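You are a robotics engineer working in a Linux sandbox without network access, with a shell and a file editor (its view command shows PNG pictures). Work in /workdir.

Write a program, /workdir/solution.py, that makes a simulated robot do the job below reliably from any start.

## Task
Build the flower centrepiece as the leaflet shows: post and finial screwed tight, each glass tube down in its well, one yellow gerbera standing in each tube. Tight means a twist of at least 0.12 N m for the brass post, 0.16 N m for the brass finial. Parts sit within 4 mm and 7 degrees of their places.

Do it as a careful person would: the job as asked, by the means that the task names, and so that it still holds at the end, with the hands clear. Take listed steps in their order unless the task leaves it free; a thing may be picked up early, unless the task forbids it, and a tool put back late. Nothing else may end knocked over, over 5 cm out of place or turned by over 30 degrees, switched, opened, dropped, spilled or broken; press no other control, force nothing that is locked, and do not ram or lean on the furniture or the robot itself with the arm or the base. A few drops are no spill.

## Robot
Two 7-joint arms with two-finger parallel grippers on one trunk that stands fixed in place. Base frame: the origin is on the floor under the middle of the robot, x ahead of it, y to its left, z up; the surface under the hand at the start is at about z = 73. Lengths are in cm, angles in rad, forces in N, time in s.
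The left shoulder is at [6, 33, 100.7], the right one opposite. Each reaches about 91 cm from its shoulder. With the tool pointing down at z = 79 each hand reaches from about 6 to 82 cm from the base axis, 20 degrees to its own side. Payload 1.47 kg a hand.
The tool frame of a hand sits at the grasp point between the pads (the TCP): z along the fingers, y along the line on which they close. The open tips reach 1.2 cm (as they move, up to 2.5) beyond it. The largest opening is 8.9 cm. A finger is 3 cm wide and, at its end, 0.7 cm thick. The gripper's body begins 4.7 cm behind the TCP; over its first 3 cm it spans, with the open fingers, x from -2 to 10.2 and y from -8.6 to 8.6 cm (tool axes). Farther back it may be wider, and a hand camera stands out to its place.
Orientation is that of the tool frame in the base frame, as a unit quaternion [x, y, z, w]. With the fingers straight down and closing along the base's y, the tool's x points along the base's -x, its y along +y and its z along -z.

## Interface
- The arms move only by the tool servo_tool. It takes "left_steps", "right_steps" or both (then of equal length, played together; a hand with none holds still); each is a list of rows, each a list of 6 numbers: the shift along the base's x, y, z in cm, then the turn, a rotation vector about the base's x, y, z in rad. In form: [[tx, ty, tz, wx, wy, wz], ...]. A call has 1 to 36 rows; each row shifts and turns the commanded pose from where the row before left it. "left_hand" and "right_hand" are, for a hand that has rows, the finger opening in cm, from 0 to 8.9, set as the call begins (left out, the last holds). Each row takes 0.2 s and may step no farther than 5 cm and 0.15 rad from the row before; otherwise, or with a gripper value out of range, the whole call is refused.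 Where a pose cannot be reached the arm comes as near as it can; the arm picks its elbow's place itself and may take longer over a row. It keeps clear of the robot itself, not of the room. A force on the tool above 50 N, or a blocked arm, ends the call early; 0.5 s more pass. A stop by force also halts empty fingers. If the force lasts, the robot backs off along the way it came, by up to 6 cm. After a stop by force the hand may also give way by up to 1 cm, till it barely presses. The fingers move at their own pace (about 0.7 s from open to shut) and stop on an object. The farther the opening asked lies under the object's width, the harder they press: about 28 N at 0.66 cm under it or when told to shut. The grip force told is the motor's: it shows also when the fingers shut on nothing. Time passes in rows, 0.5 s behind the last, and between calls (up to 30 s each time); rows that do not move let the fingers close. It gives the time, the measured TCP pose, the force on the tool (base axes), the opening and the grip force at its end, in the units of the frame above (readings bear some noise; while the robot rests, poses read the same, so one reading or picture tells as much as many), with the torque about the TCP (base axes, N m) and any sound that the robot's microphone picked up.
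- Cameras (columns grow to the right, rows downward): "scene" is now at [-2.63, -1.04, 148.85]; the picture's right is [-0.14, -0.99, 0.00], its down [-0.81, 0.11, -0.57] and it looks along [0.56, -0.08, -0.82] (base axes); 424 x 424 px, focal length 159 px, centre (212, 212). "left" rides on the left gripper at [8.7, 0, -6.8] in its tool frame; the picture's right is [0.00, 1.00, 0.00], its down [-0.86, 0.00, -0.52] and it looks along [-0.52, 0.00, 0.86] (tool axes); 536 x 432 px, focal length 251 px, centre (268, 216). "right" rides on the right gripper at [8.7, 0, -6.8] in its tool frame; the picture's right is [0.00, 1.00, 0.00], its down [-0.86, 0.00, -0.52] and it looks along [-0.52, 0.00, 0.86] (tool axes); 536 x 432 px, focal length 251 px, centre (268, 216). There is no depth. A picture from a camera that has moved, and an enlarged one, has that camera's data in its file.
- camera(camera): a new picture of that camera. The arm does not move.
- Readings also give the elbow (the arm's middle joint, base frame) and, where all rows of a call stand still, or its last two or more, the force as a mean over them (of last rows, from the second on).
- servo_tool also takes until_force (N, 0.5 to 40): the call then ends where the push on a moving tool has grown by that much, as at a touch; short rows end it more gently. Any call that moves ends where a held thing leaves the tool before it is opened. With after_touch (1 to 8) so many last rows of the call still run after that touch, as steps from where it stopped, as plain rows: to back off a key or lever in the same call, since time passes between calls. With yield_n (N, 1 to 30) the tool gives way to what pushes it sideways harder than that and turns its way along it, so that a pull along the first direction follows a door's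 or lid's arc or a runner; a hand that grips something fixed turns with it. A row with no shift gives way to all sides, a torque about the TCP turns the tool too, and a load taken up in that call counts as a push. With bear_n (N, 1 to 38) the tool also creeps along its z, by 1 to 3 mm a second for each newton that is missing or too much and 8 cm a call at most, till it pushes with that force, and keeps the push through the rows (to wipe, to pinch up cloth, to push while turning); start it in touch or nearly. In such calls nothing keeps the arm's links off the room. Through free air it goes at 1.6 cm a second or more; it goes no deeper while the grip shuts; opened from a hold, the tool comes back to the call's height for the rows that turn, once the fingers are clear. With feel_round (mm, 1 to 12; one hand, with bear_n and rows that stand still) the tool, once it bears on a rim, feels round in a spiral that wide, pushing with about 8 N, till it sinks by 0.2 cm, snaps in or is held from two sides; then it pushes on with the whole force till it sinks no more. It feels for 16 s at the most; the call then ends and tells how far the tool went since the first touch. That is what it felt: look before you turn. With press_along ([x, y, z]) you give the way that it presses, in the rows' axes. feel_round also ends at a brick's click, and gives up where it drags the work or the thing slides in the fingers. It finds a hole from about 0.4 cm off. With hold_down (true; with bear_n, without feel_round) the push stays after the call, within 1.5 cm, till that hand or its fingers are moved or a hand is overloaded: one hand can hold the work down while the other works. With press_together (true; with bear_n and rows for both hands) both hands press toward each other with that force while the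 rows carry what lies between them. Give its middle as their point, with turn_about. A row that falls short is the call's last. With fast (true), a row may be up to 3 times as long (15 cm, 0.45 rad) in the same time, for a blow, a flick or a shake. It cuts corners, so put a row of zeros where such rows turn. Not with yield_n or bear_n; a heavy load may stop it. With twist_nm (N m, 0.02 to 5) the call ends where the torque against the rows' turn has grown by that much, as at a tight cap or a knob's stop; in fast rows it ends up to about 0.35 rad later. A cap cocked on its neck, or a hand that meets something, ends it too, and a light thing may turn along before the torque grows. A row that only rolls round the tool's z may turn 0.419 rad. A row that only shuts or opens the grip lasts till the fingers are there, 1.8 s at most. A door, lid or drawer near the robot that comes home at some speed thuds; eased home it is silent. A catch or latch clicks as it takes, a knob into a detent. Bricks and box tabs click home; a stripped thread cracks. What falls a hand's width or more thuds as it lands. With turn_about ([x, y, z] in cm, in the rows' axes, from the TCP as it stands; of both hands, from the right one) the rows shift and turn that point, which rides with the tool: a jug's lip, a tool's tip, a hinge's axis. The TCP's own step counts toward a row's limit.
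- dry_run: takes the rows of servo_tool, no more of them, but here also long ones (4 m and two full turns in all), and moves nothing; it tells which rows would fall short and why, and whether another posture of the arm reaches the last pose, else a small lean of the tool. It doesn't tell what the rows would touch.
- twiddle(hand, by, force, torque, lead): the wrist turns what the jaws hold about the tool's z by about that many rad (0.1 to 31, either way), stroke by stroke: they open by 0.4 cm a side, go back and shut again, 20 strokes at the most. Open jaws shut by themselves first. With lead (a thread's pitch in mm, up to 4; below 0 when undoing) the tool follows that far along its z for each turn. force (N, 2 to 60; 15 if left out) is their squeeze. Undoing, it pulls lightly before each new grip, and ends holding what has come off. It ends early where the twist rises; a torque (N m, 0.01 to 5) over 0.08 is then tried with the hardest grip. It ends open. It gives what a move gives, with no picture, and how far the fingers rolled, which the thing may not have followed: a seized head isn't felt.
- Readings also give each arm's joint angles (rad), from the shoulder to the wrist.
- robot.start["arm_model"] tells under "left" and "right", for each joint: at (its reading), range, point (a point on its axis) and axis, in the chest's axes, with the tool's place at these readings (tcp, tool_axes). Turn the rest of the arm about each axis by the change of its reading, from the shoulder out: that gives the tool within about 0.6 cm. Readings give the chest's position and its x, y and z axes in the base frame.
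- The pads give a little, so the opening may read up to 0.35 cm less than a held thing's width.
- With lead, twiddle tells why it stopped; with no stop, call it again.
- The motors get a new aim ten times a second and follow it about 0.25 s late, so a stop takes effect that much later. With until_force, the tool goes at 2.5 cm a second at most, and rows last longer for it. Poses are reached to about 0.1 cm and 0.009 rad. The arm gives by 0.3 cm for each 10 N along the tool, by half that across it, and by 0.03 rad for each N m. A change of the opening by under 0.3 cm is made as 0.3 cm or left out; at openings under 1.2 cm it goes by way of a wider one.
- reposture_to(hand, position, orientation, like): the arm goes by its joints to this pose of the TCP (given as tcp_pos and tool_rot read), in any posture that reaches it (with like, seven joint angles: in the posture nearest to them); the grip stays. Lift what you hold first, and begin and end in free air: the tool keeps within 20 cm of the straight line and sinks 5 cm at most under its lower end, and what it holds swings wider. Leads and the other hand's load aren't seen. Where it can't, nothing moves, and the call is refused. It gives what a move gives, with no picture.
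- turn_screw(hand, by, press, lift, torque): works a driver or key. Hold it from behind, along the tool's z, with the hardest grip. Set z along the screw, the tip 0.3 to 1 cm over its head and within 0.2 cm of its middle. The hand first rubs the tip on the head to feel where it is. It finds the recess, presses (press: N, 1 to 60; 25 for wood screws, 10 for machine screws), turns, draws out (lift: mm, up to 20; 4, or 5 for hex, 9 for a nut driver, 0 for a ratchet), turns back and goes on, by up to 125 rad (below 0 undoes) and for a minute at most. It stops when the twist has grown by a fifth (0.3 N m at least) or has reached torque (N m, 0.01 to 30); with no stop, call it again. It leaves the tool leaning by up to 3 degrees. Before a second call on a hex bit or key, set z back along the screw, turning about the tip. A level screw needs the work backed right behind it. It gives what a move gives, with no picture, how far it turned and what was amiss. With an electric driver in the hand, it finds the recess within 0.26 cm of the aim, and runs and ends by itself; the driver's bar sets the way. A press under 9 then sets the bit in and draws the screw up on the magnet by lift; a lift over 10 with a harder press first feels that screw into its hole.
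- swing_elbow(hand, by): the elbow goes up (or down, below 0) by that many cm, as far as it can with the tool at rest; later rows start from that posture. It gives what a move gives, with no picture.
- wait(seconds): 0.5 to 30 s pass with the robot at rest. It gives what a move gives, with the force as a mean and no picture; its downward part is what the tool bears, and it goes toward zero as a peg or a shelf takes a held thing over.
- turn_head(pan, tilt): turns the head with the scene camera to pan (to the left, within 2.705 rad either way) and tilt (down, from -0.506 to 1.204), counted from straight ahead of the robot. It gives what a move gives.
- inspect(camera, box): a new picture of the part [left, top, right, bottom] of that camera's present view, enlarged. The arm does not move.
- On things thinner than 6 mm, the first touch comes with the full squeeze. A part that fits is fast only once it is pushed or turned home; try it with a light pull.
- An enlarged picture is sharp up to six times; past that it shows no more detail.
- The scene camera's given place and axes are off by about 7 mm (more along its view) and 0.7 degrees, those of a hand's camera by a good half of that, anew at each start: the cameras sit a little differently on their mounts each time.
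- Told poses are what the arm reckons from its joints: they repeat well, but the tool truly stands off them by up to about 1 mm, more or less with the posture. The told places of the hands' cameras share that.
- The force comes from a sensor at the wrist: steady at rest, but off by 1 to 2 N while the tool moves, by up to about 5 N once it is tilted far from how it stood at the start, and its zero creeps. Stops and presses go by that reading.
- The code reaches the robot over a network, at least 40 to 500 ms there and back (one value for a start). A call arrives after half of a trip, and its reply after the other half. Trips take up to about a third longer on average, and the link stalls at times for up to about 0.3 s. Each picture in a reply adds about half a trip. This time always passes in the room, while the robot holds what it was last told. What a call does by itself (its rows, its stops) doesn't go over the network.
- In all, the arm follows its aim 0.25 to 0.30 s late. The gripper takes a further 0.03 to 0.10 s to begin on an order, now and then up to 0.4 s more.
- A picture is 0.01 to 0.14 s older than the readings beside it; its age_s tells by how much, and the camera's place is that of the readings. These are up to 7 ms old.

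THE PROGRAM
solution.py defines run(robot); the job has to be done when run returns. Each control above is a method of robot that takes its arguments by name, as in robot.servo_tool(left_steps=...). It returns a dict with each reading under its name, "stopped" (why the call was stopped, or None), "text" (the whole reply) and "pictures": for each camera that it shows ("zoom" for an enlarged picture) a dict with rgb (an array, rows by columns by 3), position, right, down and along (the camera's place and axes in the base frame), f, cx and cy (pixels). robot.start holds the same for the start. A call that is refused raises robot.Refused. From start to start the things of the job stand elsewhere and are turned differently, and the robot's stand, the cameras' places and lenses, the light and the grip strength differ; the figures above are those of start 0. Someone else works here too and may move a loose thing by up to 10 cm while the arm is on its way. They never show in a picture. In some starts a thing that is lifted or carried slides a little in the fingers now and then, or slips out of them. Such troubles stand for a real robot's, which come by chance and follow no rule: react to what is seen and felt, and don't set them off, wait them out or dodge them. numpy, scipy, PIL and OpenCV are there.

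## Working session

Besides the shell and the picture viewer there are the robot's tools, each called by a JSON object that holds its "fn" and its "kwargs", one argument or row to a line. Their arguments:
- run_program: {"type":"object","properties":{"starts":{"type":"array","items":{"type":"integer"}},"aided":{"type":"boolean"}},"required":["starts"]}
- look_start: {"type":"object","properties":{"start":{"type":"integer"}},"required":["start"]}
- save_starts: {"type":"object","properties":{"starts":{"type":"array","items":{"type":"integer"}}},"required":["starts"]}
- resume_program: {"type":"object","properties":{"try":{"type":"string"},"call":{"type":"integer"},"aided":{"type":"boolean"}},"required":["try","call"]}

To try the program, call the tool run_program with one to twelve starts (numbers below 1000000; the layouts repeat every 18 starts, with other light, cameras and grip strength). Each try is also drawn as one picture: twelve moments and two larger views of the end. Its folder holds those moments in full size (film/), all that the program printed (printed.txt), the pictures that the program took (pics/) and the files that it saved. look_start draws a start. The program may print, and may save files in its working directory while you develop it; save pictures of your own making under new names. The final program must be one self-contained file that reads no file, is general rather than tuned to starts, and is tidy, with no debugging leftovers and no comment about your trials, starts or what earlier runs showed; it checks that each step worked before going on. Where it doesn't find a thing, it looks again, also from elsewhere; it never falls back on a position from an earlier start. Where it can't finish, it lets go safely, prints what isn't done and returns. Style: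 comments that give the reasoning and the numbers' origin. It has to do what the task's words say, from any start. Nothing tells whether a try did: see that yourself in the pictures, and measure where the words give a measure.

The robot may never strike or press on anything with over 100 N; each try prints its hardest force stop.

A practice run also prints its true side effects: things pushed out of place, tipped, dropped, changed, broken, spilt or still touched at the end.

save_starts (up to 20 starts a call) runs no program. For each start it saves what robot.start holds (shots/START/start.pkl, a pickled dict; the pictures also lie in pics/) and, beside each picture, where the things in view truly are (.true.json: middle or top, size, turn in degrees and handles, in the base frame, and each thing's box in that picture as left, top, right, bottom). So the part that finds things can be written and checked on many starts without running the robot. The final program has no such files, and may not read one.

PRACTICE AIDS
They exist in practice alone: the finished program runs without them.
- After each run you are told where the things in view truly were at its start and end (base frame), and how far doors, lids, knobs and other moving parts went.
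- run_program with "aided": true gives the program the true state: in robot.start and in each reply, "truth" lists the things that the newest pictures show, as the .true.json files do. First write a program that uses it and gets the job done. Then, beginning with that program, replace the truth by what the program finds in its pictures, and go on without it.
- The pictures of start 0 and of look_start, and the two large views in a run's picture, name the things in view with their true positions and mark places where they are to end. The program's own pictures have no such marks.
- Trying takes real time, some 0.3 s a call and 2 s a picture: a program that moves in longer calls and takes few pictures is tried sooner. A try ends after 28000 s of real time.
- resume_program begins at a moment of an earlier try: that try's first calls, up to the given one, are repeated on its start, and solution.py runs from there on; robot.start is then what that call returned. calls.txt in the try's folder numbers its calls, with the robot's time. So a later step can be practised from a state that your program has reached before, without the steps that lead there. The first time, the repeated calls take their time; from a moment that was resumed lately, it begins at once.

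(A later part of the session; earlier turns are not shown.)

```bash
cd /workdir; cat devrun.py drops.py build.py lg.sh sm.sh off.py sub.py; ls runs | tail -30
```

```text
"""Development wrapper: logs notes, views and (when aided) the truth."""
import sys,pickle,traceback,time; sys.path.insert(0,'/workdir')
import main, numpy as np
np.set_printoptions(precision=2,suppress=True,linewidth=200)
class Spy:
    def __init__(s,r): s.r=r; s.start=r.start; s.Refused=r.Refused; s.n=0; s.truth=r.start.get('truth',[]); s.t=0
    def __getattr__(s,k):
        f=getattr(s.r,k)
        def g(**kw):
            s.n+=1; rep=f(**kw); s.t=rep.get('time',s.t); s.last=rep
            if rep.get('truth'): s.truth=rep['truth']
            txt=rep.get('text','')
            extra=[l for l in txt.split('\n') if l and not l.startswith(('time','left_','right_','chest','head pan','truth','It is shown')) and 'joints allow' not in l and 'changed by as much' not in l]
            if k not in('camera','inspect') and extra: print('   #%d %s: %s'%(s.n,k,' | '.join(extra)[:400]),file=LOG,flush=True)
            return rep
        return g
def run(robot,hook=None,resume=None,attempts=None):
    global LOG
    LOG=open('log.txt','w'); spy=Spy(robot); views=[]
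    KEY={'tube':'glass','flower':'gerbera'}
    def tr(name,p):
        c=[t for t in spy.truth if KEY.get(name,name) in t['name'] and 'stand' not in t['name'] and 'rest' not in t['name']]
        if not c: return ''
        t=min(c,key=lambda t:np.linalg.norm(np.array(t['centre'])-p)); return 'TRUE %s yaw %s tilt %s z %s'%(t['centre'],t['yaw'],t['tilt'],t['foot_top_z'])
    def note(*w):
        x=''
        if w[0]=='see': x=tr(w[1],w[2]+w[3]*{'flower':8.2,'tube':5,'post':4}.get(w[1],0))
        if w[0] in('examine','ends') and w[1] is not None: x=tr({'examine':'finial','ends':'tube'}[w[0]],w[1])
        if w[0]=='head' and job.scene.foot and spy.truth and not job.left.load and job.surveyed:
            x=' '.join('(%.1f,%.1f t%d)'%(*(np.array(t['centre'][:2])-job.scene.foot.base[:2]),t['tilt']) for t in spy.truth if 'gerbera' in t['name'] and t['tilt']<45)
        if w[0]=='foot': x=tr('foot',w[1])
        if w[0] in('seat','plant','set down','feel','stem') :
            a=job.left if w[0] in('plant','stem') else job.right
            if a.load:
                th=a.load.at(a.measured()); x='est %s '%th.middle+tr(th.name,th.middle)
        if w[0]=='STEP':
            snaps[spy.n]=pickle.dumps(dict(start=spy.start,job={k:v for k,v in job.__dict__.items() if k not in('robot','left','right') and not callable(v)},arms={a.side:{k:v for k,v in a.__dict__.items() if k!='robot'} for a in(job.left,job.right)}))
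            pickle.dump(snaps,open('snaps.pkl','wb'))
        print('#%d t%.0f v%d'%(spy.n,spy.t,len(views)),*w,x,file=LOG,flush=True)
    main.note=note
    def pr(*w): print(*w); note('PRINT',*w)
    main.print=pr
    init=main.View.__init__
    def vinit(v,pic,arm):
        init(v,pic,arm); views.append(dict(call=spy.n,side=arm.side,gap=v.gap,told_place=v.told_place,told_axes=v.told_axes,focal=v.focal,centre=v.centre,pose=arm.pose.copy()))
    main.View.__init__=vinit
    snaps={}
    if resume:
        import glob; S=pickle.loads(pickle.load(open(sorted(glob.glob('/workdir/runs/%s*/snaps.pkl'%resume[0]))[-1],'rb'))[resume[1]]); spy.start=S['start']; spy.n=resume[1]
    job=main.Job(spy)
    if resume:
        job.__dict__.update(S['job'])
        for a in(job.left,job.right): a.__dict__.update(S['arms'][a.side])
    if attempts: main.ATTEMPTS=attempts
    if hook: hook(job,spy,note)
    try: job.build()
    except Exception: traceback.print_exc(); traceback.print_exc(file=LOG)
    finally:
        if spy.truth:
            try: report(robot,job)
            except Exception: traceback.print_exc(file=LOG)
        pickle.dump(dict(views=views,cal={a.side:(a.mount,a.white) for a in(job.left,job.right)},scene=job.scene,table=job.table),open('views.pkl','wb'))
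        print('calls',spy.n,'pictures',len(views),'time %.0f'%spy.t,'cpu %.0f'%time.process_time())

def report(robot,job):
    T=robot.camera(camera='right')['truth']+robot.camera(camera='scene')['truth']
    seen=[]
    for t in T:
        if any(k in t['name'] for k in('foot','holder','glass','gerbera','post','finial')) and not any(t['centre']==u['centre'] and t['name']==u['name'] for u in seen): seen.append(t)
    F=[t for t in seen if 'foot' in t['name']][0]; c=np.array(F['centre'][:2])
    print('END',' '.join('%s r%.1f z%.1f y%d t%d;'%(t['name'].split()[-1][:3],np.linalg.norm(np.array(t['centre'][:2])-c),t['centre'][2],(t['yaw']-F['yaw']+36)%72-36 if 'holder' in t['name'] else (t['yaw']-F['yaw']+180)%360-180,t['tilt']) for t in sorted(seen,key=lambda t:t['name'])),file=LOG,flush=True)
"""Dev experiments: drop things on purpose and let the program recover."""
import os,re,numpy as np, main
from main import *
def seed(): 
    m=re.search(r'start(\d+)',os.getcwd()); return int(m[1]) if m else int(abs(hash(os.getcwd()))%1000)
def drop(arm):
    arm.grip(min(arm.gap+1.5,OPEN)); arm.rest(1.0); arm.grip(0.0); arm.check_load()
def loop(kinds):
    def hook(job,spy,note):
        rng=np.random.default_rng(int(spy.start['left_tcp_pos'][0]*1000)+int(spy.start['pictures']['left']['f']*100))
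        def build():
            todo=list(kinds); fails=0
            while todo and fails<3:
                try:
                    if not job.surveyed:
                        job.clear_hands(); job.survey(); job.surveyed=True
                    kind=getattr(main,todo[0]); arm=job.right
                    note('STEP',todo[0])
                    keep=job.in_order(kind)
                    lying=[t for t in keep if not t.upright]
                    if kind is Tube and lying:
                        if not (job.stand(arm,lying[0]) or job.lay_open(arm,lying[0])): raise Setback('no room')
                        fails=0; continue
                    job.fetch(arm,kind,lambda load: job.upright_places(load,at_height(job.scene.foot.base,90.)))
                    todo.pop(0); fails=-1
                    if not todo: job.clear_hands(); break
                    arm.rise(rng.uniform(5,12))
                    arm.go(arm.pose+[0,0,0,0,rng.uniform(0,25),rng.uniform(-10,10)])
                    drop(arm)
                except Setback as e:
                    main.print('Setback',e); job.surveyed=False; fails+=1
        job.build=build
    return hook
def inject(plan):
    """plan: list of (kind name, nth take of that kind, cm of path after which it drops)"""
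    def hook(job,spy,note):
        count={}; state=dict(left=None)
        take=job.take
        def take2(arm,thing,*a,**k):
            ok=take(arm,thing,*a,**k)
            if ok:
                count[thing.name]=count.get(thing.name,0)+1
                state['left']=next((d for n,i,d in plan if n==thing.name and i==count[thing.name]),None)
            return ok
        job.take=take2
        go=Arm.go
        def go2(arm,goal,**o):
            if arm.load and state['left'] is not None:
                d=np.linalg.norm(goal[:3]-arm.pose[:3])
                if d>state['left']:
                    go(arm,arm.pose+(goal-arm.pose)*state['left']/d,**o); state['left']=None; note('DROP',arm.load.thing.name,arm.pose.round(1)); drop(arm)
                else: state['left']-=d
            go(arm,goal,**o)
        Arm.go=go2
    return hook
import glob
open('/workdir/main.py','w').write(''.join(open(f).read() for f in sorted(glob.glob('/workdir/src/p*.py'))))
#!/bin/bash
# usage: lg.sh run from to
f=/workdir/runs/$1/log.txt
sed -E "s/stopped in row [0-9]+ \((left|right) hand\): the force on the tool changed by as much as was asked; the commanded pose now lies on the row's line, as far along as the tool got/TOUCH/; s/np\.(False_|True_)/\1/g; s/array//g; s/np.float64//g; s/^#([0-9]+) t[0-9]+ /#\1 /; s/ +/ /g" $f | grep -v -E "servo_tool: *(TOUCH)?$" | awk -v a=${2:-0} -v b=${3:-99999} '{n=$1; sub("#","",n); if(n+0>=a && n+0<=b) print}' | cut -c1-${W:-170}
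#!/bin/bash
# usage: sm.sh RUNPREFIX : one summary per try
for d in /workdir/runs/$1*/; do echo "== $d $(tail -n1 $d/printed.txt)"; grep -E "PRINT|^END|Error|out of reach" $d/log.txt | sed -E 's/stopped in row [0-9]+ //; s/; the commanded pose.*//; s/ y-?[0-9]+ t/ t/3g; s/ger r[0-9.]+ z82.[56] t/g/g; s/tub r(5.9|6.0|6.1) z79.0 t[01];/T/g' | cut -c1-${W:-220}; done
import pickle,glob,sys,time,os
os.system('python3 /workdir/build.py')
from main import *
from mont import mont
np.set_printoptions(precision=3,suppress=True,linewidth=220)
class FA:
    def __init__(s,side): s.side=side; s.mount=np.zeros(6); s.white=np.ones(3,np.float32)
def mkview(d,A):
    v=View.__new__(View); v.__dict__.update(d); v.arm=A[d['side']]; return v
def load(n,cal=True):
    f=sorted(glob.glob(f'/workdir/runs/*_start{n}/survey.pkl'))[-1]; D=pickle.load(open(f,'rb'))
    A={s:FA(s) for s in('left','right')}
    if cal and os.path.exists(f'/workdir/cal/{n}.pkl'):
        for s,(m,w) in pickle.load(open(f'/workdir/cal/{n}.pkl','rb')).items(): A[s].mount=m; A[s].white=w
    V=[mkview(d,A) for d in D['views']]
    T={}
    for t in D['truth']:
        k=[k for k in('foot','holder','glass','gerbera','post','finial','stand','rest') if k in t['name']]
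        if k and not any(np.linalg.norm(np.array(t['centre'])-u['centre'])<.5 for u in T.get(k[0],[])): T.setdefault(k[0],[]).append(t)
    return V,T,A
def starts(): return sorted({int(f.split('_start')[1].split('/')[0]) for f in glob.glob('/workdir/runs/*/survey.pkl')})
def top(img):
    img=np.nan_to_num(np.asarray(img,float))[::-1,::-1]
    if img.ndim==2: img=np.repeat(img[...,None],3,2)
    return np.clip(img,0,255).astype('u1')[:,:,::-1].copy()
def overlay(v,bodies,s=1):
    im=cv2.resize(v.rgb[:,:,::-1].copy(),None,fx=s,fy=s,interpolation=cv2.INTER_CUBIC)
    sm=v.rgb.astype('f')
    for b,c in bodies:
        t=Trace(v,sm,b,c,.2)
        for u,w in t.outline(b):
            u,w=int(round((u+.5)*s-.5)),int(round((w+.5)*s-.5))
            if 0<=u<im.shape[1] and 0<=w<im.shape[0]: im[w,u]=(0,0,255)
    return im
def runviews(run):
    d=sorted(glob.glob(f'/workdir/runs/{run}' if run[-1]=='/' else f'/workdir/runs/{run}*/'))[-1]; D=pickle.load(open(d+'views.pkl','rb'))
    A={s:FA(s) for s in('left','right')}
    for s,(m,w) in D['cal'].items(): A[s].mount=m; A[s].white=w
    V=[]
    files=[f for f in sorted(glob.glob(d+'pics/*.png'),key=lambda f:int(os.path.basename(f).split('_')[0])) if not os.path.basename(f).startswith('000')]
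    if files[-1].endswith('scene.png'): files=files[:-2]
    for m,f in zip(D['views'],files[-len(D['views']):]):
        v=mkview(m,A); v.file=f; V.append(v)
    def get(i):
        v=V[i]
        if not hasattr(v,'rgb'): v.rgb=cv2.imread(v.file)[:,:,::-1].copy()
        return v
    return get,D
def surveys(run):
    """The view index ranges of the surveys of a run: 18 unzoomed pictures in a row."""
    get,D=runviews(run); f=[v['focal'] for v in D['views']]; f0=min(f[:9]); out=[]; i=0
    while i<len(f):
        j=i
        while j<len(f) and f[j]<1.12*f0 and abs(D['views'][j]['pose'][4]-31.1)<0.5 and abs(D['views'][j]['pose'][3]%360)<1 and D['views'][j]['pose'][2]>99 and (j-i)<18: j+=1
        if j-i>=14: out.append((i,j)); i=j
        else: i+=1
    return get,D,out
def sub(p,*pairs):
    p='/workdir/src/'+[f for f in __import__('os').listdir('/workdir/src') if f.startswith(p)][0]
    s=open(p).read()
    for a,b in pairs:
        if isinstance(a,tuple):
            i=s.index(a[0]); j=s.index(a[1],i); s=s[:i]+b+s[j:]
        else:
            assert s.count(a)==1,(p,a,s.count(a))
            s=s.replace(a,b)
    open(p,'w').write(s)
024_start28
024_start29
025_start1
025_start10
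025_start30
025_start31
026_start1
026_start19
026_start28
026_start30
026_start31
026_start32
026_start33
026_start34
026_start35
026_start36
027_start2
027_start3
027_start5
027_start6
027_start8
027_start9
028_start11
028_start12
028_start2
028_start3
028_start4
028_start5
028_start6
028_start7
```

```bash
cd /workdir; ./sm.sh 028; for r in 028_start6 028_start12 028_start7 028_start11; do echo "=== $r"; grep -n -E "way out|DROP|PRINT|stem |plant " runs/$r/log.txt | sed -E 's/stopped in row.*as the tool got/TOUCH/' | cut -c1-170; done
```

```text
== /workdir/runs/028_start11/ calls 836 pictures 148 time 1597 cpu 101
   #94 servo_tool: left hand out of reach, approached as far as the arm can: row 5 (row 5: the arm is stretched; short by 3.9 cm and 0.0 rad)
#504 t1020 v75 PRINT Setback: the flower slipped out of the fingers. 
   #587 servo_tool: left hand out of reach, approached as far as the arm can: row 4 (row 4: the arm is stretched; short by 1.8 cm and 0.0 rad)
   #654 servo_tool: left hand out of reach, approached as far as the arm can: row 3 (row 3: the arm would meet the robot's body; short by 0.5 cm and 0.0 rad)
#654 t1288 v106 PRINT Setback: the left hand did not get to its goal (it fell short). 
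#740 t1439 v127 PRINT Setback: the flower slipped out of the fingers. 
   #821 servo_tool: left hand out of reach, approached as far as the arm can: row 5 (row 5: the arm is stretched; short by 3.7 cm and 0.0 rad)
#822 t1572 v148 PRINT Setback: it found no way there; nothing moved. 
#836 t1597 v148 PRINT Not done: flower 3, flower 4, flower 5, last look. 
END fin r0.0 z83.3 y-72 t0; pos r0.0 z78.9 y169 t0; hol r0.5 z81.1 t0; T T T T T foo r0.0 z74.5 t0; ger r66.4 z7.7 t180; ger r30.1 z75.9 t90; g3; ger r29.4 z76.4 t94; g6;
== /workdir/runs/028_start12/ calls 980 pictures 181 time 1760 cpu 91
   #99 servo_tool: left hand out of reach, approached as far as the arm can: row 2 (row 2: the arm is stretched; short by 1.5 cm and 0.0 rad)
#498 t966 v75 PRINT Setback: the flower slipped out of the fingers. 
#574 t1083 v96 PRINT Setback: the left hand did not get to its goal ((left hand): the force on the tool changed by as much as was asked
#716 t1322 v126 PRINT Setback: the flower is not where it was. 
#838 t1521 v152 PRINT Setback: the flower slipped out of the fingers. 
#980 t1760 v181 PRINT The centrepiece is built. 
END fin r0.0 z83.3 y24 t0; pos r0.0 z78.9 y93 t0; hol r0.6 z81.1 t0; T T T T T foo r0.0 z74.5 t0; g4; g3; g8; g4; g5;
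== /workdir/runs/028_start2/ calls 666 pictures 119 time 1158 cpu 82
#506 t925 v77 PRINT Setback: the flower slipped out of the fingers. 
#582 t1034 v98 PRINT Setback: the left hand did not get to its goal ((left hand): the force on the tool changed by as much as was asked
#658 t1146 v119 PRINT Setback: the left hand did not get to its goal ((left hand): the force on the tool changed by as much as was asked
#666 t1158 v119 PRINT Not done: flower 1, flower 2, flower 3, flower 4, flower 5, last look. 
END fin r0.0 z83.3 y-45 t0; pos r0.0 z78.9 y110 t0; hol r0.6 z81.1 t0; T T T T T foo r0.0 z74.5 t0; ger r25.5 z75.9 t90; ger r30.3 z75.9 t90; ger r28.8 z75.8 t90; ger r30.3 z75.9 t90; ger r26.6 z75.9 t90;
== /workdir/runs/028_start3/ calls 852 pictures 142 time 1495 cpu 78
#513 t957 v77 PRINT Setback: the flower slipped out of the fingers. 
   #515 servo_tool: left hand out of reach, approached as far as the arm can: row 3 (row 3: the arm is stretched; short by 1.9 cm and 0.0 rad)
#672 t1206 v108 PRINT Setback: the flower slipped out of the fingers. 
#852 t1495 v142 PRINT The centrepiece is built. 
END fin r0.0 z83.3 y6 t0; pos r0.0 z78.9 y1 t0; hol r0.6 z81.1 t0; T T T T T foo r0.0 z74.5 t0; g3; g8; g5; g8; g6;
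== /workdir/runs/028_start4/ calls 892 pictures 148 time 1707 cpu 102
#531 t1070 v80 PRINT Setback: the flower slipped out of the fingers. 
#713 t1398 v114 PRINT Setback: the flower slipped out of the fingers. 
#892 t1707 v148 PRINT The centrepiece is built. 
END fin r0.0 z83.3 y58 t0; pos r0.0 z78.9 y-5 t0; hol r0.6 z81.1 t0; T T T T T foo r0.0 z74.5 t0; g3; g6; g8; g5; g8;
== /workdir/runs/028_start5/ calls 950 pictures 165 time 1744 cpu 95
#512 t1023 v78 PRINT Setback: the flower slipped out of the fingers. 
   #667 servo_tool: left hand out of reach, approached as far as the arm can: row 7 (row 7: the arm is stretched; short by 3.8 cm and 0.0 rad)
#696 t1324 v114 PRINT Setback: the flower is not where it was. 
#821 t1528 v140 PRINT Setback: the flower slipped out of the fingers. 
#941 t1737 v165 PRINT Setback: the stem is not to be seen under the left hand. 
#944 t1739 v165 PRINT Setback: it found no way there; nothing moved. 
#950 t1744 v165 PRINT Not done: flower 5, last look. 
END fin r0.0 z83.3 y120 t0; pos r0.0 z78.9 y129 t0; hol r0.6 z81.1 t0; T T T T T foo r0.0 z74.5 t0; g4; g6; g4; ger r6.1 z103.7 t0; g4;
== /workdir/runs/028_start6/ calls 1001 pictures 168 time 1804 cpu 118
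   #99 servo_tool: left hand out of reach, approached as far as the arm can: row 1 (row 1: the arm is stretched; short by 2.2 cm and 0.0 rad)
#511 t981 v76 PRINT Setback: the stem does not go into its tube. 
#664 t1241 v104 PRINT Setback: the flower slipped out of the fingers. 
   #752 servo_tool: left hand out of reach, approached as far as the arm can: row 3 (row 3: the arm is stretched; short by 2.9 cm and 0.0 rad)
#779 t1437 v129 PRINT Setback: the stem is not to be seen under the left hand. 
#1001 t1804 v168 PRINT The centrepiece is built. 
END fin r0.0 z83.3 y-163 t0; pos r0.0 z78.9 y-133 t0; hol r0.6 z81.1 t0; T T T T T foo r0.0 z74.5 t0; g6; g3; g3; g8; g8;
== /workdir/runs/028_start7/ calls 972 pictures 180 time 1620 cpu 140
   #94 servo_tool: left hand out of reach, approached as far as the arm can: row 1 (row 1: the arm is stretched; short by 3.6 cm and 0.0 rad)
   #99 servo_tool: left hand out of reach, approached as far as the arm can: row 3 (row 3: the arm is stretched; short by 2.2 cm and 0.0 rad)
#130 t197 v36 PRINT Setback: the post is not where it was. 
#653 t1134 v108 PRINT Setback: the flower slipped out of the fingers. 
#815 t1391 v140 PRINT Setback: the left hand did not get to its goal ((left hand): the force on the tool changed by as much as was asked
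#899 t1512 v161 PRINT Setback: the flower slipped out of the fingers. 
#966 t1611 v180 PRINT Setback: no loose flower is to be seen. 
#972 t1620 v180 PRINT Not done: flower 3, flower 4, flower 5, last look. 
END fin r0.0 z83.3 y-69 t0; pos r0.0 z78.9 y149 t0; hol r0.6 z81.1 t0; T T T T T foo r0.0 z74.5 t0; g4; ger r30.6 z75.9 t90; ger r29.7 z76.3 t93; ger r29.7 z76.4 t93; g4;
=== 028_start6
105:#496 t955 v75 way out [-6.9 -4.   5. ] 
106:#504 t971 v76 stem [ 0.18 -0.05 -0.01] [[0.96 0.83]] est [56.27 -9.64 94.83] TRUE [56.2, -9.6, 94.8] yaw -55.0 tilt 1 z [86.6, 103.0]
107:#506 t973 v76 DROP flower [ 55.4  -8.5  99.  -55.   72.3   0. ] 
108:#511 t981 v76 plant TOUCH [0.08 0.07 6.45] [ 55.4  -8.5  86.7 -55.   72.3   0. ] [1.1 0.  1. ] est [56.39 -9.66 89.2 ] TRUE [55.3, -8.1, 88.5] yaw -57.0 tilt 24 z [79
109:#511 t981 v76 PRINT Setback: the stem does not go into its tube. 
123:#598 t1114 v97 way out [6.9 4.  5. ] 
124:#604 t1127 v98 stem [ 0.13 -0.02 -0.01] [[0.96 0.83]] est [56.25 -9.74 94.9 ] TRUE [56.2, -9.7, 94.8] yaw -85.0 tilt 0 z [86.6, 103.0]
125:#610 t1138 v98 plant None [-0.03  0.01  0.08] [ 56.1  -8.3  86.7 -85.   72.2   0. ] [0.5 0.2 1.7] est [56.25 -9.75 82.8 ] TRUE [56.3, -9.7, 82.6] yaw -85.0 tilt 0 z [
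139:#658 t1228 v104 way out [2.  3.5 5. ] 
140:#661 t1237 v104 DROP flower [ 46.2  -5.  105.1 -43.   44.4   0. ] 
141:#664 t1241 v104 PRINT Setback: the flower slipped out of the fingers. 
156:#750 t1385 v126 way out [ 1.  -1.7  5. ] 
163:#779 t1437 v129 stem [0. 0. 0.] [[0. 0.]] est [ 51.38 -14.85 100.97] TRUE [51.4, -14.9, 100.8] yaw 32.0 tilt 0 z [92.6, 109.0]
164:#779 t1437 v129 PRINT Setback: the stem is not to be seen under the left hand. 
178:#872 t1581 v151 stem [-0.33 -0.17  0.05] [[0.98 0.83]] est [ 51.38 -14.77 113.02] TRUE [51.3, -14.7, 112.6] yaw 21.0 tilt 3 z [104.2, 121.0]
179:#876 t1592 v151 plant None [0.04 0.04 0.18] [ 50.4 -14.1  87.  -35.   71.8   0. ] [0.4 1.4 1.7] est [ 51.43 -14.73  82.72] TRUE [51.4, -14.7, 82.6] yaw 22.0 tilt 0 z 
187:#907 t1639 v156 stem [ 0.21 -0.36  0.01] [[0.96 0.85]] est [ 53.05  -3.47 100.97] TRUE [52.8, -3.3, 101.0] yaw 85.0 tilt 1 z [92.8, 109.2]
188:#911 t1649 v156 plant None [ 0.1  -0.03  0.23] [ 51.9  -3.   86.5 -25.   81.3   0. ] [0.3 1.4 2. ] est [53.11 -3.52 82.78] TRUE [53.1, -3.5, 82.6] yaw 85.0 tilt 0 z [
196:#936 t1686 v160 way out [4. 0. 5.] 
197:#943 t1701 v161 stem [ 0.23 -0.24  0.  ] [[0.96 0.85]] est [ 45.05 -11.68 101.05] TRUE [44.9, -11.6, 101.1] yaw -40.0 tilt 0 z [92.9, 109.2]
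198:#949 t1715 v161 plant None [0.07 0.06 0.06] [ 44.  -10.8  86.7 -40.   71.4   0. ] [-0.2  1.4  3.1] est [ 45.12 -11.63  82.85] TRUE [45.1, -11.6, 82.6] yaw -40.0 tilt 
206:#973 t1750 v165 way out [-6.9 -4.   5. ] 
207:#981 t1767 v166 stem [ 0.19 -0.21  0.  ] [[0.94 0.88]] est [ 46.03  -4.77 100.93] TRUE [45.9, -4.6, 100.9] yaw -40.0 tilt 0 z [92.7, 109.1]
208:#985 t1777 v166 plant TOUCH [ 0.01 -0.06  0.1 ] [ 44.9  -3.8  86.7 -40.   72.2   0. ] [0.5 0.9 1.1] est [46.05 -4.79 82.87] TRUE [46.0, -4.8, 82.6] yaw -40.0 tilt 0 z
216:#1001 t1804 v168 PRINT The centrepiece is built. 
=== 028_start12
105:#492 t950 v75 way out [-12.   0.   5.] 
106:#495 t961 v75 DROP flower [ 55.1 -10.3  99.1 111.6 -30.6   0. ] 
107:#498 t966 v75 PRINT Setback: the flower slipped out of the fingers. 
119:#574 t1083 v96 PRINT Setback: the left hand did not get to its goal (TOUCH). 
132:#655 t1211 v117 way out [-3.5  2.   5. ] 
133:#661 t1222 v118 stem [ 0.04 -0.15 -0.01] [[0.85 0.83]] est [ 67.   -19.66  95.11] TRUE [67.0, -19.6, 95.1] yaw -146.0 tilt 0 z [86.9, 103.3]
134:#667 t1232 v118 plant None [-0.02 -0.06  0.01] [ 66.9 -18.2  86.4 -85.   81.4   0. ] [0.4 1.5 0.5] est [ 66.97 -19.73  85.85] TRUE [67.0, -19.8, 85.8] yaw -147.0 tilt
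142:#690 t1272 v122 way out [-10.4  -6.    5. ] 
143:#698 t1290 v123 stem [0.16 0.04 0.01] [[0.96 0.88]] est [ 61.06 -23.39 100.97] TRUE [61.1, -23.4, 100.7] yaw -59.0 tilt 1 z [92.4, 108.9]
145:#703 t1301 v123 plant None [ 0.03 -0.3   1.16] [ 59.9 -22.3  86.8 135.  -81.6   0. ] [0.5 1.1 0.6] est [ 61.08 -23.76  83.74] TRUE [61.1, -23.8, 83.6] yaw -61.0 tilt 
151:#716 t1322 v126 PRINT Setback: the flower is not where it was. 
164:#798 t1446 v147 way out [-10.4  -6.    5. ] 
165:#803 t1460 v148 stem [-0.23 -0.83  0.06] [[0.96 0.83]] est [ 65.32 -12.88 101.02] TRUE [64.8, -12.5, 100.9] yaw -40.0 tilt 3 z [92.5, 109.2]
166:#809 t1472 v148 plant None [-0.07  0.05  0.15] [ 64.8 -12.4  86.7 -40.   72.    0. ] [0.6 1.5 1.8] est [ 65.32 -12.81  82.71] TRUE [65.3, -12.8, 82.6] yaw -40.0 tilt 
174:#832 t1509 v152 way out [-6.9 -4.   5. ] 
175:#835 t1517 v152 DROP flower [ 48.7   6.4 105.2  72.8  -6.2   0. ] 
177:#838 t1521 v152 PRINT Setback: the flower slipped out of the fingers. 
190:#924 t1655 v174 stem [ 0.07  0.21 -0.02] [[0.96 0.85]] est [ 55.61 -18.79 101.08] TRUE [55.7, -18.9, 100.9] yaw 70.0 tilt 1 z [92.7, 109.2]
191:#927 t1664 v174 plant None [-0.05 -0.06  0.17] [ 54.3 -17.7  86.8 -40.   72.1   0. ] [0.6 1.4 0.3] est [ 55.55 -18.86  82.72] TRUE [55.5, -18.8, 82.6] yaw 70.0 tilt 0
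199:#952 t1704 v178 way out [-6.9  4.   5. ] 
200:#959 t1721 v179 stem [ 0.14  0.17 -0.02] [[0.96 0.9 ]] est [ 58.31 -12.32 100.94] TRUE [58.4, -12.4, 100.8] yaw -35.0 tilt 1 z [92.6, 109.1]
201:#964 t1732 v179 plant None [ 0.01 -0.01  0.21] [ 56.9 -11.3  86.7 -35.   72.2   0. ] [0.6 1.3 2.5] est [ 58.33 -12.31  82.77] TRUE [58.3, -12.3, 82.6] yaw -35.0 tilt 
209:#980 t1760 v181 PRINT The centrepiece is built. 
=== 028_start7
18:#130 t197 v36 PRINT Setback: the post is not where it was. 
132:#648 t1122 v108 way out [-10.4   6.    5. ] 
133:#650 t1130 v108 DROP flower [46.8  2.1 94.  82.8  8.8  0. ] 
134:#653 t1134 v108 PRINT Setback: the flower slipped out of the fingers. 
147:#734 t1252 v129 way out [-8.  0.  5.] 
148:#742 t1270 v130 stem [ 0.27  0.04 -0.01] [[0.96 0.83]] est [ 58.26 -27.95  94.94] TRUE [58.3, -28.0, 94.9] yaw -47.0 tilt 1 z [86.7, 103.1]
149:#746 t1278 v130 plant None [-0.01 -0.02  0.33] [ 56.8 -27.2  86.4 -25.   80.8   0. ] [0.4 0.3 2.6] est [ 58.26 -27.91  82.88] TRUE [58.2, -27.9, 82.6] yaw -47.0 tilt 
157:#771 t1313 v134 way out [-4.  0.  5.] 
158:#779 t1327 v135 stem [-0.04  0.02  0.01] [[0.94 0.73]] est [ 61.77 -21.77 101.01] TRUE [61.7, -21.8, 100.3] yaw -40.0 tilt 0 z [92.1, 108.5]
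159:#785 t1339 v135 plant TOUCH [ 0.05 -0.    0.73] [ 60.5 -20.7  86.8 -40.   72.4   0. ] [ 0.6 -0.2  0.6] est [ 61.77 -21.75  83.28] TRUE [61.7, -21.8, 82.6] yaw -40.0 t
168:#815 t1391 v140 PRINT Setback: the left hand did not get to its goal (TOUCH). 
181:#894 t1501 v161 way out [-6.9  4.   5. ] 
182:#896 t1508 v161 DROP flower [ 56.3  14.1  93.7  72.2 -17.8   0. ] 
184:#899 t1512 v161 PRINT Setback: the flower slipped out of the fingers. 
193:#966 t1611 v180 PRINT Setback: no loose flower is to be seen. 
194:#972 t1620 v180 PRINT Not done: flower 3, flower 4, flower 5, last look. 
=== 028_start11
106:#498 t1005 v75 way out [-10.4   6.    5. ] 
107:#501 t1015 v75 DROP flower [51.2  5.6 99.1 96.9  1.   0. ] 
109:#504 t1020 v75 PRINT Setback: the flower slipped out of the fingers. 
122:#585 t1150 v96 way out [-0.  -8.   0.5] 
124:#594 t1171 v97 stem [ 0.38 -0.26 -0.06] [[0.96 0.79]] est [ 60.72 -19.3   94.81] TRUE [60.3, -19.3, 94.9] yaw -31.0 tilt 4 z [86.5, 103.3]
125:#598 t1180 v97 plant None [0.07 0.01 0.22] [ 59.3 -19.   86.3 -10.   82.3   0. ] [-0.8  1.5  3.4] est [ 60.75 -19.22  82.92] TRUE [60.8, -19.3, 82.6] yaw -31.0 tilt 0
133:#628 t1226 v102 stem [ 0.24 -0.03 -0.01] [[0.98 0.85]] est [ 64.61 -13.42 100.91] TRUE [64.7, -13.5, 100.9] yaw -148.0 tilt 1 z [92.6, 109.2]
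134:#634 t1238 v102 plant None [-0.02  0.01  0.05] [ 63.4 -12.4  86.7 -40.   72.3   0. ] [-0.4  1.8  1.4] est [ 64.66 -13.46  82.82] TRUE [64.7, -13.5, 82.6] yaw -148.0 t
143:#654 t1288 v106 PRINT Setback: the left hand did not get to its goal (it fell short). 
157:#737 t1434 v127 DROP flower [  47.2   25.7   86.1 -122.6  -27.1    0. ] 
159:#740 t1439 v127 PRINT Setback: the flower slipped out of the fingers. 
172:#819 t1565 v148 way out [ 6.9 -4.   5. ] 
174:#822 t1572 v148 PRINT Setback: it found no way there; nothing moved. 
176:#836 t1597 v148 PRINT Not done: flower 3, flower 4, flower 5, last look. 
```

```bash
cd /workdir; W=260 ./lg.sh 028_start11 805 840; W=260 ./lg.sh 028_start5 925 960; grep -nE "^(81[89]|82[0-9]|83[0-9]) " runs/028_start11/calls.txt | cut -c1-200; head -3 runs/028_start11/calls.txt; W=260 ./lg.sh 028_start6 745 790
```

```text
#805 v146 foot [ 58.65 -13.63 73. ] 1.4 0.1660577457832042 [0.75 0.29 0.19 0.44 0.52 0.58 0.33 0.62 0.75 0.71 0.71] TRUE [58.5, -13.7, 74.5] yaw 2.0 tilt 0 z [73.0, 76.1]
#809 v147 see flower [63.2 7.32 75.85] [0.23 0.97 0. ] [0.94 0.85] TRUE [65.1, 15.2, 75.9] yaw 93.0 tilt 90 z [73.0, 78.7]
#809 v147 grip flower [ 11.9 1.6 0. -17.81 0. 2.6 0. ] 
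#814 v148 see flower [63.2 7.3 75.81] [0.24 0.97 0.02] [0.88 0.81] TRUE [65.1, 15.2, 75.9] yaw 93.0 tilt 90 z [73.0, 78.7]
#819 v148 gripped 0.61 [-0.05 0.05 -0.02] [-0.3 2.4 -1.2] 
#819 v148 way out [ 6.9 -4. 5. ] 
 #821 servo_tool: left hand out of reach, approached as far as the arm can: row 5 (row 5: the arm is stretched; short by 3.7 cm and 0.0 rad)
#822 v148 PRINT Setback: it found no way there; nothing moved. 
#827 v148 set down TOUCH [ 0.09 -0.08 0.74] [-0.6 2.2 -0.8] 
#836 v148 PRINT Not done: flower 3, flower 4, flower 5, last look. 
#929 v164 see flower [51.94 16.92 73.29] [-0.17 0.97 0.16] [0.83 0.79] TRUE [50.6, 24.7, 74.6] yaw 100.0 tilt 80 z [70.5, 78.8]
#936 v164 gripped 0.59 [-0. 0.03 -0.1 ] [-0.1 0.1 0. ] 
#941 v165 stem [0. 0. 0.] [[0. 0.]] est [ 51.63 -1.51 100.97] TRUE [51.6, -1.4, 100.8] yaw -55.0 tilt 0 z [92.6, 109.0]
#941 v165 PRINT Setback: the stem is not to be seen under the left hand. 
#944 v165 PRINT Setback: it found no way there; nothing moved. 
#950 v165 PRINT Not done: flower 5, last look. 
818:818 1563.3 s servo_tool
819:819 1564.7 s servo_tool
820:820 1569.7 s servo_tool
821:821 1571.9 s servo_tool
822:822 1573.4 s wait
823:823 1574.4 s servo_tool
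824:824 1576.7 s servo_tool
825:825 1578.7 s servo_tool
826:826 1581.0 s servo_tool
827:827 1582.2 s servo_tool
828:828 1583.7 s servo_tool
829:829 1585.8 s servo_tool
830:830 1588.6 s reposture_to
831:831 1589.9 s wait
832:832 1590.9 s servo_tool
833:833 1594.3 s reposture_to
834:834 1595.5 s wait
835:835 1596.8 s wait
836:836 1597.1 s camera
837:837 1597.5 s camera
1 1.2 s wait
2 2.1 s servo_tool
3 5.7 s reposture_to
#750 v126 gripped 0.56 [-0.02 0.04 0.02] [ 0.4 0.2 -0.2] 
#750 v126 way out [ 1. -1.7 5. ] 
 #752 servo_tool: left hand out of reach, approached as far as the arm can: row 3 (row 3: the arm is stretched; short by 2.9 cm and 0.0 rad)
#756 v126 set down TOUCH [-0.05 -0.03 -0.05] [ 0.3 0. -0.1] 
#763 v127 see flower [31.66 4.99 73.3 ] [ 0.11 -0.98 0.17] [0.98 0.83] TRUE [32.5, -2.9, 74.6] yaw 3.0 tilt 80 z [69.6, 79.7]
#763 v127 grip flower [11.9 1.6 0. -8.19 0. 2.6 0. ] 
#768 v128 see flower [31.67 4.96 73.27] [ 0.11 -0.98 0.17] [0.88 0.83] TRUE [32.5, -2.9, 74.6] yaw 3.0 tilt 80 z [69.6, 79.7]
#775 v128 gripped 0.56 [-0.01 0.05 -0.04] [-0.2 -0.1 -0.3] 
#779 v129 stem [0. 0. 0.] [[0. 0.]] est [ 51.38 -14.85 100.97] TRUE [51.4, -14.9, 100.8] yaw 32.0 tilt 0 z [92.6, 109.0]
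#779 v129 PRINT Setback: the stem is not to be seen under the left hand. 
#783 v129 set down TOUCH [0.02 0. 0.01] [-0.6 0.5 0.6] 
```

```bash
cd /workdir; W=230 ./lg.sh 028_start11 636 660; W=230 ./lg.sh 028_start7 780 975; W=230 ./lg.sh 028_start12 495 580;  W=230 ./lg.sh 028_start12 700 720; cat t10.py | head -40
```

```text
#641 v103 head 1.0 (6.5,0.1 t3) (1.3,-6.0 t6)
#641 v103 STEP flower 3 
#643 v104 foot [ 58.66 -13.6 73. ] 1.6 0.052429398159713314 [0.69 0.29 0.12 0.38 0.54 0.46 0.25 0.6 0.73 0.71 0.67] TRUE [58.5, -13.7, 74.5] yaw 2.0 tilt 0 z [73.0, 76.1]
#645 v104 lay open left [(([51., 27., 75.]), 102), (([55., 27., 75.]), 103), (([51., 27., 75.]), -118), (([55., 27., 75.]), -117), (([51., 27., 75.]), 137), (([55., 27., 75.]), 138), (([57., 23., 75.]), 134), (([51., 27., 75.]), -
#648 v105 see flower [42.6 0.19 88.68] [-0. -0. -1.] [0.6 0.81] TRUE [42.8, 0.2, 80.7] yaw 134.0 tilt 180 z [72.6, 88.9]
#648 v105 grip flower [ 11. 1.6 180. 69.86 0. 2.6 0. ] 
#652 v106 see flower [42.74 0.04 89.01] [-0.04 0.04 -1. ] [0.38 0.81] TRUE [42.8, 0.2, 80.7] yaw 134.0 tilt 180 z [72.6, 88.9]
 #654 servo_tool: left hand out of reach, approached as far as the arm can: row 3 (row 3: the arm would meet the robot's body; short by 0.5 cm and 0.0 rad)
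#654 v106 PRINT Setback: the left hand did not get to its goal (it fell short). 
#785 v135 plant TOUCH [ 0.05 -0. 0.73] [ 60.5 -20.7 86.8 -40. 72.4 0. ] [ 0.6 -0.2 0.6] est [ 61.77 -21.75 83.28] TRUE [61.7, -21.8, 82.6] yaw -40.0 tilt 0 z [74.4, 90.8]
#792 v136 head 0.98 (6.4,0.8 t4) (2.7,-6.1 t4)
#792 v136 STEP flower 3 
#794 v137 foot [ 55.78 -22.44 73. ] 6.7 0.22190672309386184 [0.67 0.27 0.29 0.54 0.6 0.44 0.58 0.67 0.69 0.81 0.6 ] TRUE [55.7, -22.5, 74.5] yaw 7.0 tilt 0 z [73.0, 76.1]
#797 v138 see flower [50.35 14.86 76.98] [ 0.23 -0.97 -0.07] [0.94 0.85] TRUE [52.2, 7.1, 76.3] yaw -161.0 tilt 93 z [71.8, 80.9]
#801 v138 lay open left [(([48., 18., 75.]), 90), (([40., 17., 75.]), 84), (([38., 13., 75.]), 78), (([ 42., -11., 75.]), 59), (([48., 18., 75.]), -130), (([46., -7., 75.]), -155), (([44., 16., 75.]), -134), (([48., 18., 75.]), 12
#804 v139 see flower [50.36 14.83 76.98] [ 0.23 -0.97 -0.07] [0.94 0.88] TRUE [52.2, 7.1, 76.3] yaw -161.0 tilt 93 z [71.8, 80.9]
#804 v139 grip flower [ 6. 1.6 0. -4.15 0. 2.6 0. ] 
#809 v140 see flower [50.27 14.94 76.75] [ 0.23 -0.97 -0.07] [0.92 0.88] TRUE [52.2, 7.1, 76.3] yaw -161.0 tilt 93 z [71.8, 80.9]
#815 v140 PRINT Setback: the left hand did not get to its goal (TOUCH). 
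#877 v158 head 1.0 
#877 v158 head 0.0 
#877 v158 head 0.0 
#877 v158 head 0.34 
#877 v158 head 1.0 
#877 v158 survey [('flower', ([51.2, 7.8, 75.9]), False), ('flower', ([62. , 6.2, 75.9]), False)] 
#877 v158 STEP flower 3 
#880 v159 foot [ 55.76 -22.42 73. ] 6.6 0.36957448310417823 [0.62 0.25 0.25 0.54 0.58 0.52 0.58 0.67 0.65 0.77 0.58] TRUE [55.7, -22.5, 74.5] yaw 7.0 tilt 0 z [73.0, 76.1]
#884 v160 see flower [59.48 -1.73 75.84] [0.31 0.95 0. ] [0.96 0.83] TRUE [62.0, 6.0, 75.9] yaw 88.0 tilt 90 z [73.0, 78.7]
#884 v160 grip flower [ 11.9 1.6 0. -17.78 0. 2.6 0. ] 
#889 v161 see flower [59.46 -1.74 75.75] [0.31 0.95 0.01] [0.9 0.81] TRUE [62.0, 6.0, 75.9] yaw 88.0 tilt 90 z [73.0, 78.7]
#894 v161 gripped 0.59 [-0.01 -0.02 -0.05] [ 0.2 -0.7 0. ] 
#894 v161 way out [-6.9 4. 5. ] 
#896 v161 DROP flower [ 56.3 14.1 93.7 72.2 -17.8 0. ] 
 #897 servo_tool: heard: thud
#899 v161 PRINT Setback: the flower slipped out of the fingers. 
#963 v179 head 1.0 
#963 v179 head 0.01 
#963 v179 head 0.0 
#963 v179 head 0.0 
#963 v179 head 1.0 
#963 v179 survey [] 
#963 v179 STEP flower 3 
#966 v180 foot [ 55.79 -22.4 73. ] 6.6 0.4191767017948078 [0.62 0.25 0.31 0.54 0.56 0.44 0.58 0.69 0.69 0.77 0.54] TRUE [55.7, -22.5, 74.5] yaw 7.0 tilt 0 z [73.0, 76.1]
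#966 v180 PRINT Setback: no loose flower is to be seen. 
#972 v180 PRINT Not done: flower 3, flower 4, flower 5, last look. 
#495 v75 DROP flower [ 55.1 -10.3 99.1 111.6 -30.6 0. ] 
#498 v75 PRINT Setback: the flower slipped out of the fingers. 
#562 v93 head 0.0 
#562 v93 head 0.07 
#562 v93 head 0.15 
#562 v93 head 0.01 
#562 v93 head 0.0 
#562 v93 survey [('flower', ([45.4, 8.2, 75.8]), False), ('flower', ([62.8, 5.4, 75.9]), False), ('flower', ([56.2, 10.4, 75.9]), False), ('flower', ([41.3, 0.9, 75.9]), False), ('flower', ([55.2, -9.8, 79.2]), False)] 
#562 v93 STEP flower 1 
#565 v94 foot [ 61.44 -17.45 73. ] 50.0 -0.41340481751817104 [0.77 0.35 0.4 0.56 0.46 0.33 0.56 0.27 0.73 0.73 0.62] TRUE [61.5, -17.5, 74.5] yaw -94.0 tilt 0 z [73.0, 76.1]
#568 v95 see flower [52.72 -3.47 74.72] [ 0.29 -0.78 0.55] [0.88 0.81] TRUE [55.1, -9.6, 78.9] yaw -123.0 tilt 57 z [71.0, 86.8]
#568 v95 grip flower [ 8.5 1.6 0. 24.34 22. 2.6 0. ] 
#572 v96 see flower [52.78 -3.72 75.23] [ 0.3 -0.79 0.53] [0.62 0. ] TRUE [55.1, -9.6, 78.9] yaw -123.0 tilt 57 z [71.0, 86.8]
#574 v96 PRINT Setback: the left hand did not get to its goal (TOUCH). 
 #703 servo_tool: the left forearm leant on something, up to 21 N
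#703 v123 plant None [ 0.03 -0.3 1.16] [ 59.9 -22.3 86.8 135. -81.6 0. ] [0.5 1.1 0.6] est [ 61.08 -23.76 83.74] TRUE [61.1, -23.8, 83.6] yaw -61.0 tilt 1 z [75.4, 91.9]
 #704 servo_tool: the left forearm leant on something, up to 21 N
#710 v124 head 1.0 (5.9,-2.7 t8) (-0.5,-6.6 t5)
#710 v124 STEP flower 3 
#712 v125 foot [ 61.44 -17.4 73. ] 49.2 0.41314891311843277 [0.75 0.21 0.25 0.58 0.56 0.29 0.52 0.77 0.71 0.73 0.17] TRUE [61.5, -17.5, 74.5] yaw -94.0 tilt 0 z [73.0, 76.1]
#716 v126 see flower [38.98 7.92 75.93] [ 0.32 -0.95 -0. ] [0.02 0. ] TRUE [40.1, 0.6, 76.1] yaw 111.0 tilt 92 z [73.0, 79.3]
#716 v126 PRINT Setback: the flower is not where it was. 
from off import *
import main
get,D,S=surveys(f'027_start5/')
sc=D['scene']; f=sc.of_kind(Flower)[0]; print(f.base,f.axis)
for ts in (True,False):
    t0=time.time(); G=grips_for(f,ts); ob=sc.obstacles([f])
    ok=[(round(c,2),np.round(g,1)) for c,g in G if hand_room(grip_pose(f,g),g.opening,ob)>MARGIN]
    print(len(G),len(ok),sorted(ok,key=lambda x:x[0])[:6],time.time()-t0)
for n in (2,6):
    get,D,S=surveys(f'027_start{n}/'); V=[get(i) for i in range(*S[-1])]
    for f in find_flowers(V,Volume(V,D['table']),D['scene'].foot): print('  F',f.middle,f.axis)
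```

```bash
cd /workdir; W=230 ./lg.sh 028_start12 670 704; ls runs/028_start12/ runs/028_start12/film; cat runs/028_start12/printed.txt | tail -20; grep -l "leant on\|leaned on" runs/*/log.txt | head -20; grep -h "leant on" runs/*/log.txt | cut -c1-120 | head -30
```

```text
#674 v119 head 1.0 (5.9,-2.7 t8)
#674 v119 STEP flower 2 
#676 v120 foot [ 61.43 -17.4 73. ] 49.9 -0.35398237480838496 [0.83 0.29 0.33 0.6 0.56 0.29 0.54 0.77 0.73 0.75 0.65] TRUE [61.5, -17.5, 74.5] yaw -94.0 tilt 0 z [73.0, 76.1]
#680 v121 see flower [60.19 13.13 75.88] [ 0.33 -0.95 0.01] [0.98 0.83] TRUE [62.8, 5.5, 75.9] yaw -55.0 tilt 90 z [73.0, 78.7]
#680 v121 grip flower [ 12.1 1.6 180. 8.72 12. 2.6 0. ] 
#685 v122 see flower [60.24 13.05 75.96] [ 0.32 -0.95 -0. ] [0.91 0.82] TRUE [62.8, 5.5, 75.9] yaw -55.0 tilt 90 z [73.0, 78.7]
#690 v122 gripped 0.55 [-0. 0.03 0.01] [-0.1 1.5 1. ] 
#690 v122 way out [-10.4 -6. 5. ] 
#698 v123 stem [0.16 0.04 0.01] [[0.96 0.88]] est [ 61.06 -23.39 100.97] TRUE [61.1, -23.4, 100.7] yaw -59.0 tilt 1 z [92.4, 108.9]
 #703 servo_tool: the left forearm leant on something, up to 21 N
#703 v123 plant None [ 0.03 -0.3 1.16] [ 59.9 -22.3 86.8 135. -81.6 0. ] [0.5 1.1 0.6] est [ 61.08 -23.76 83.74] TRUE [61.1, -23.8, 83.6] yaw -61.0 tilt 1 z [75.4, 91.9]
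 #704 servo_tool: the left forearm leant on something, up to 21 N
runs/028_start12/:
calls.txt
film
film.png
log.txt
pics
printed.txt
snaps.pkl
solution.py
views.pkl

runs/028_start12/film:
00_0s.png
01_37s.png
02_86s.png
03_132s.png
04_202s.png
05_393s.png
06_637s.png
07_974s.png
08_1141s.png
09_1335s.png
10_1643s.png
11_1760s.png
[('flower', 1, 32.8), ('flower', 5, 26.4)]
Setback: the flower slipped out of the fingers.
Setback: the left hand did not get to its goal (stopped in row 3 (left hand): the force on the tool changed by as much as was asked; the commanded pose now lies on the row's line, as far along as the tool got).
Setback: the flower is not where it was.
Setback: the flower slipped out of the fingers.
The centrepiece is built.
calls 980 pictures 181 time 1760 cpu 91
runs/028_start12/log.txt
   #703 servo_tool: the left forearm leant on something, up to 21 N
   #704 servo_tool: the left forearm leant on something, up to 21 N
```

```bash
cd /workdir; grep -h " plant " runs/02[3-8]*/log.txt | sed -E 's/stopped in row.*as the tool got/TOUCH/' | python3 -c "
import sys,re,collections
c=collections.Counter()
for l in sys.stdin:
    m=re.findall(r'\[([^\]]*)\]',l); p=[float(x) for x in m[1].split()]; c[round(p[4]/10)*10]+=1
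print(sorted(c.items()))"; grep -c "lay open" runs/02[3-8]*/log.txt | grep -v ":0"; grep -E " plant .* -[5-9][0-9]\.[0-9]+ +0\. \]" runs/02[3-8]*/log.txt | cut -c1-40
```

```text
[(-80, 2), (-70, 6), (60, 3), (70, 63), (80, 18), (90, 4)]
runs/028_start11/log.txt:2
runs/028_start2/log.txt:1
runs/028_start4/log.txt:2
runs/028_start5/log.txt:2
runs/028_start6/log.txt:2
runs/028_start7/log.txt:3
runs/024_start26/log.txt:#556 t1022 v80 
runs/024_start29/log.txt:#598 t1199 v101
runs/026_start19/log.txt:#688 t1259 v114
runs/026_start30/log.txt:#508 t989 v78 p
runs/026_start36/log.txt:#485 t893 v76 p
runs/027_start3/log.txt:#853 t1442 v172 
runs/028_start12/log.txt:#703 t1301 v123
runs/028_start3/log.txt:#606 t1099 v99 p
```

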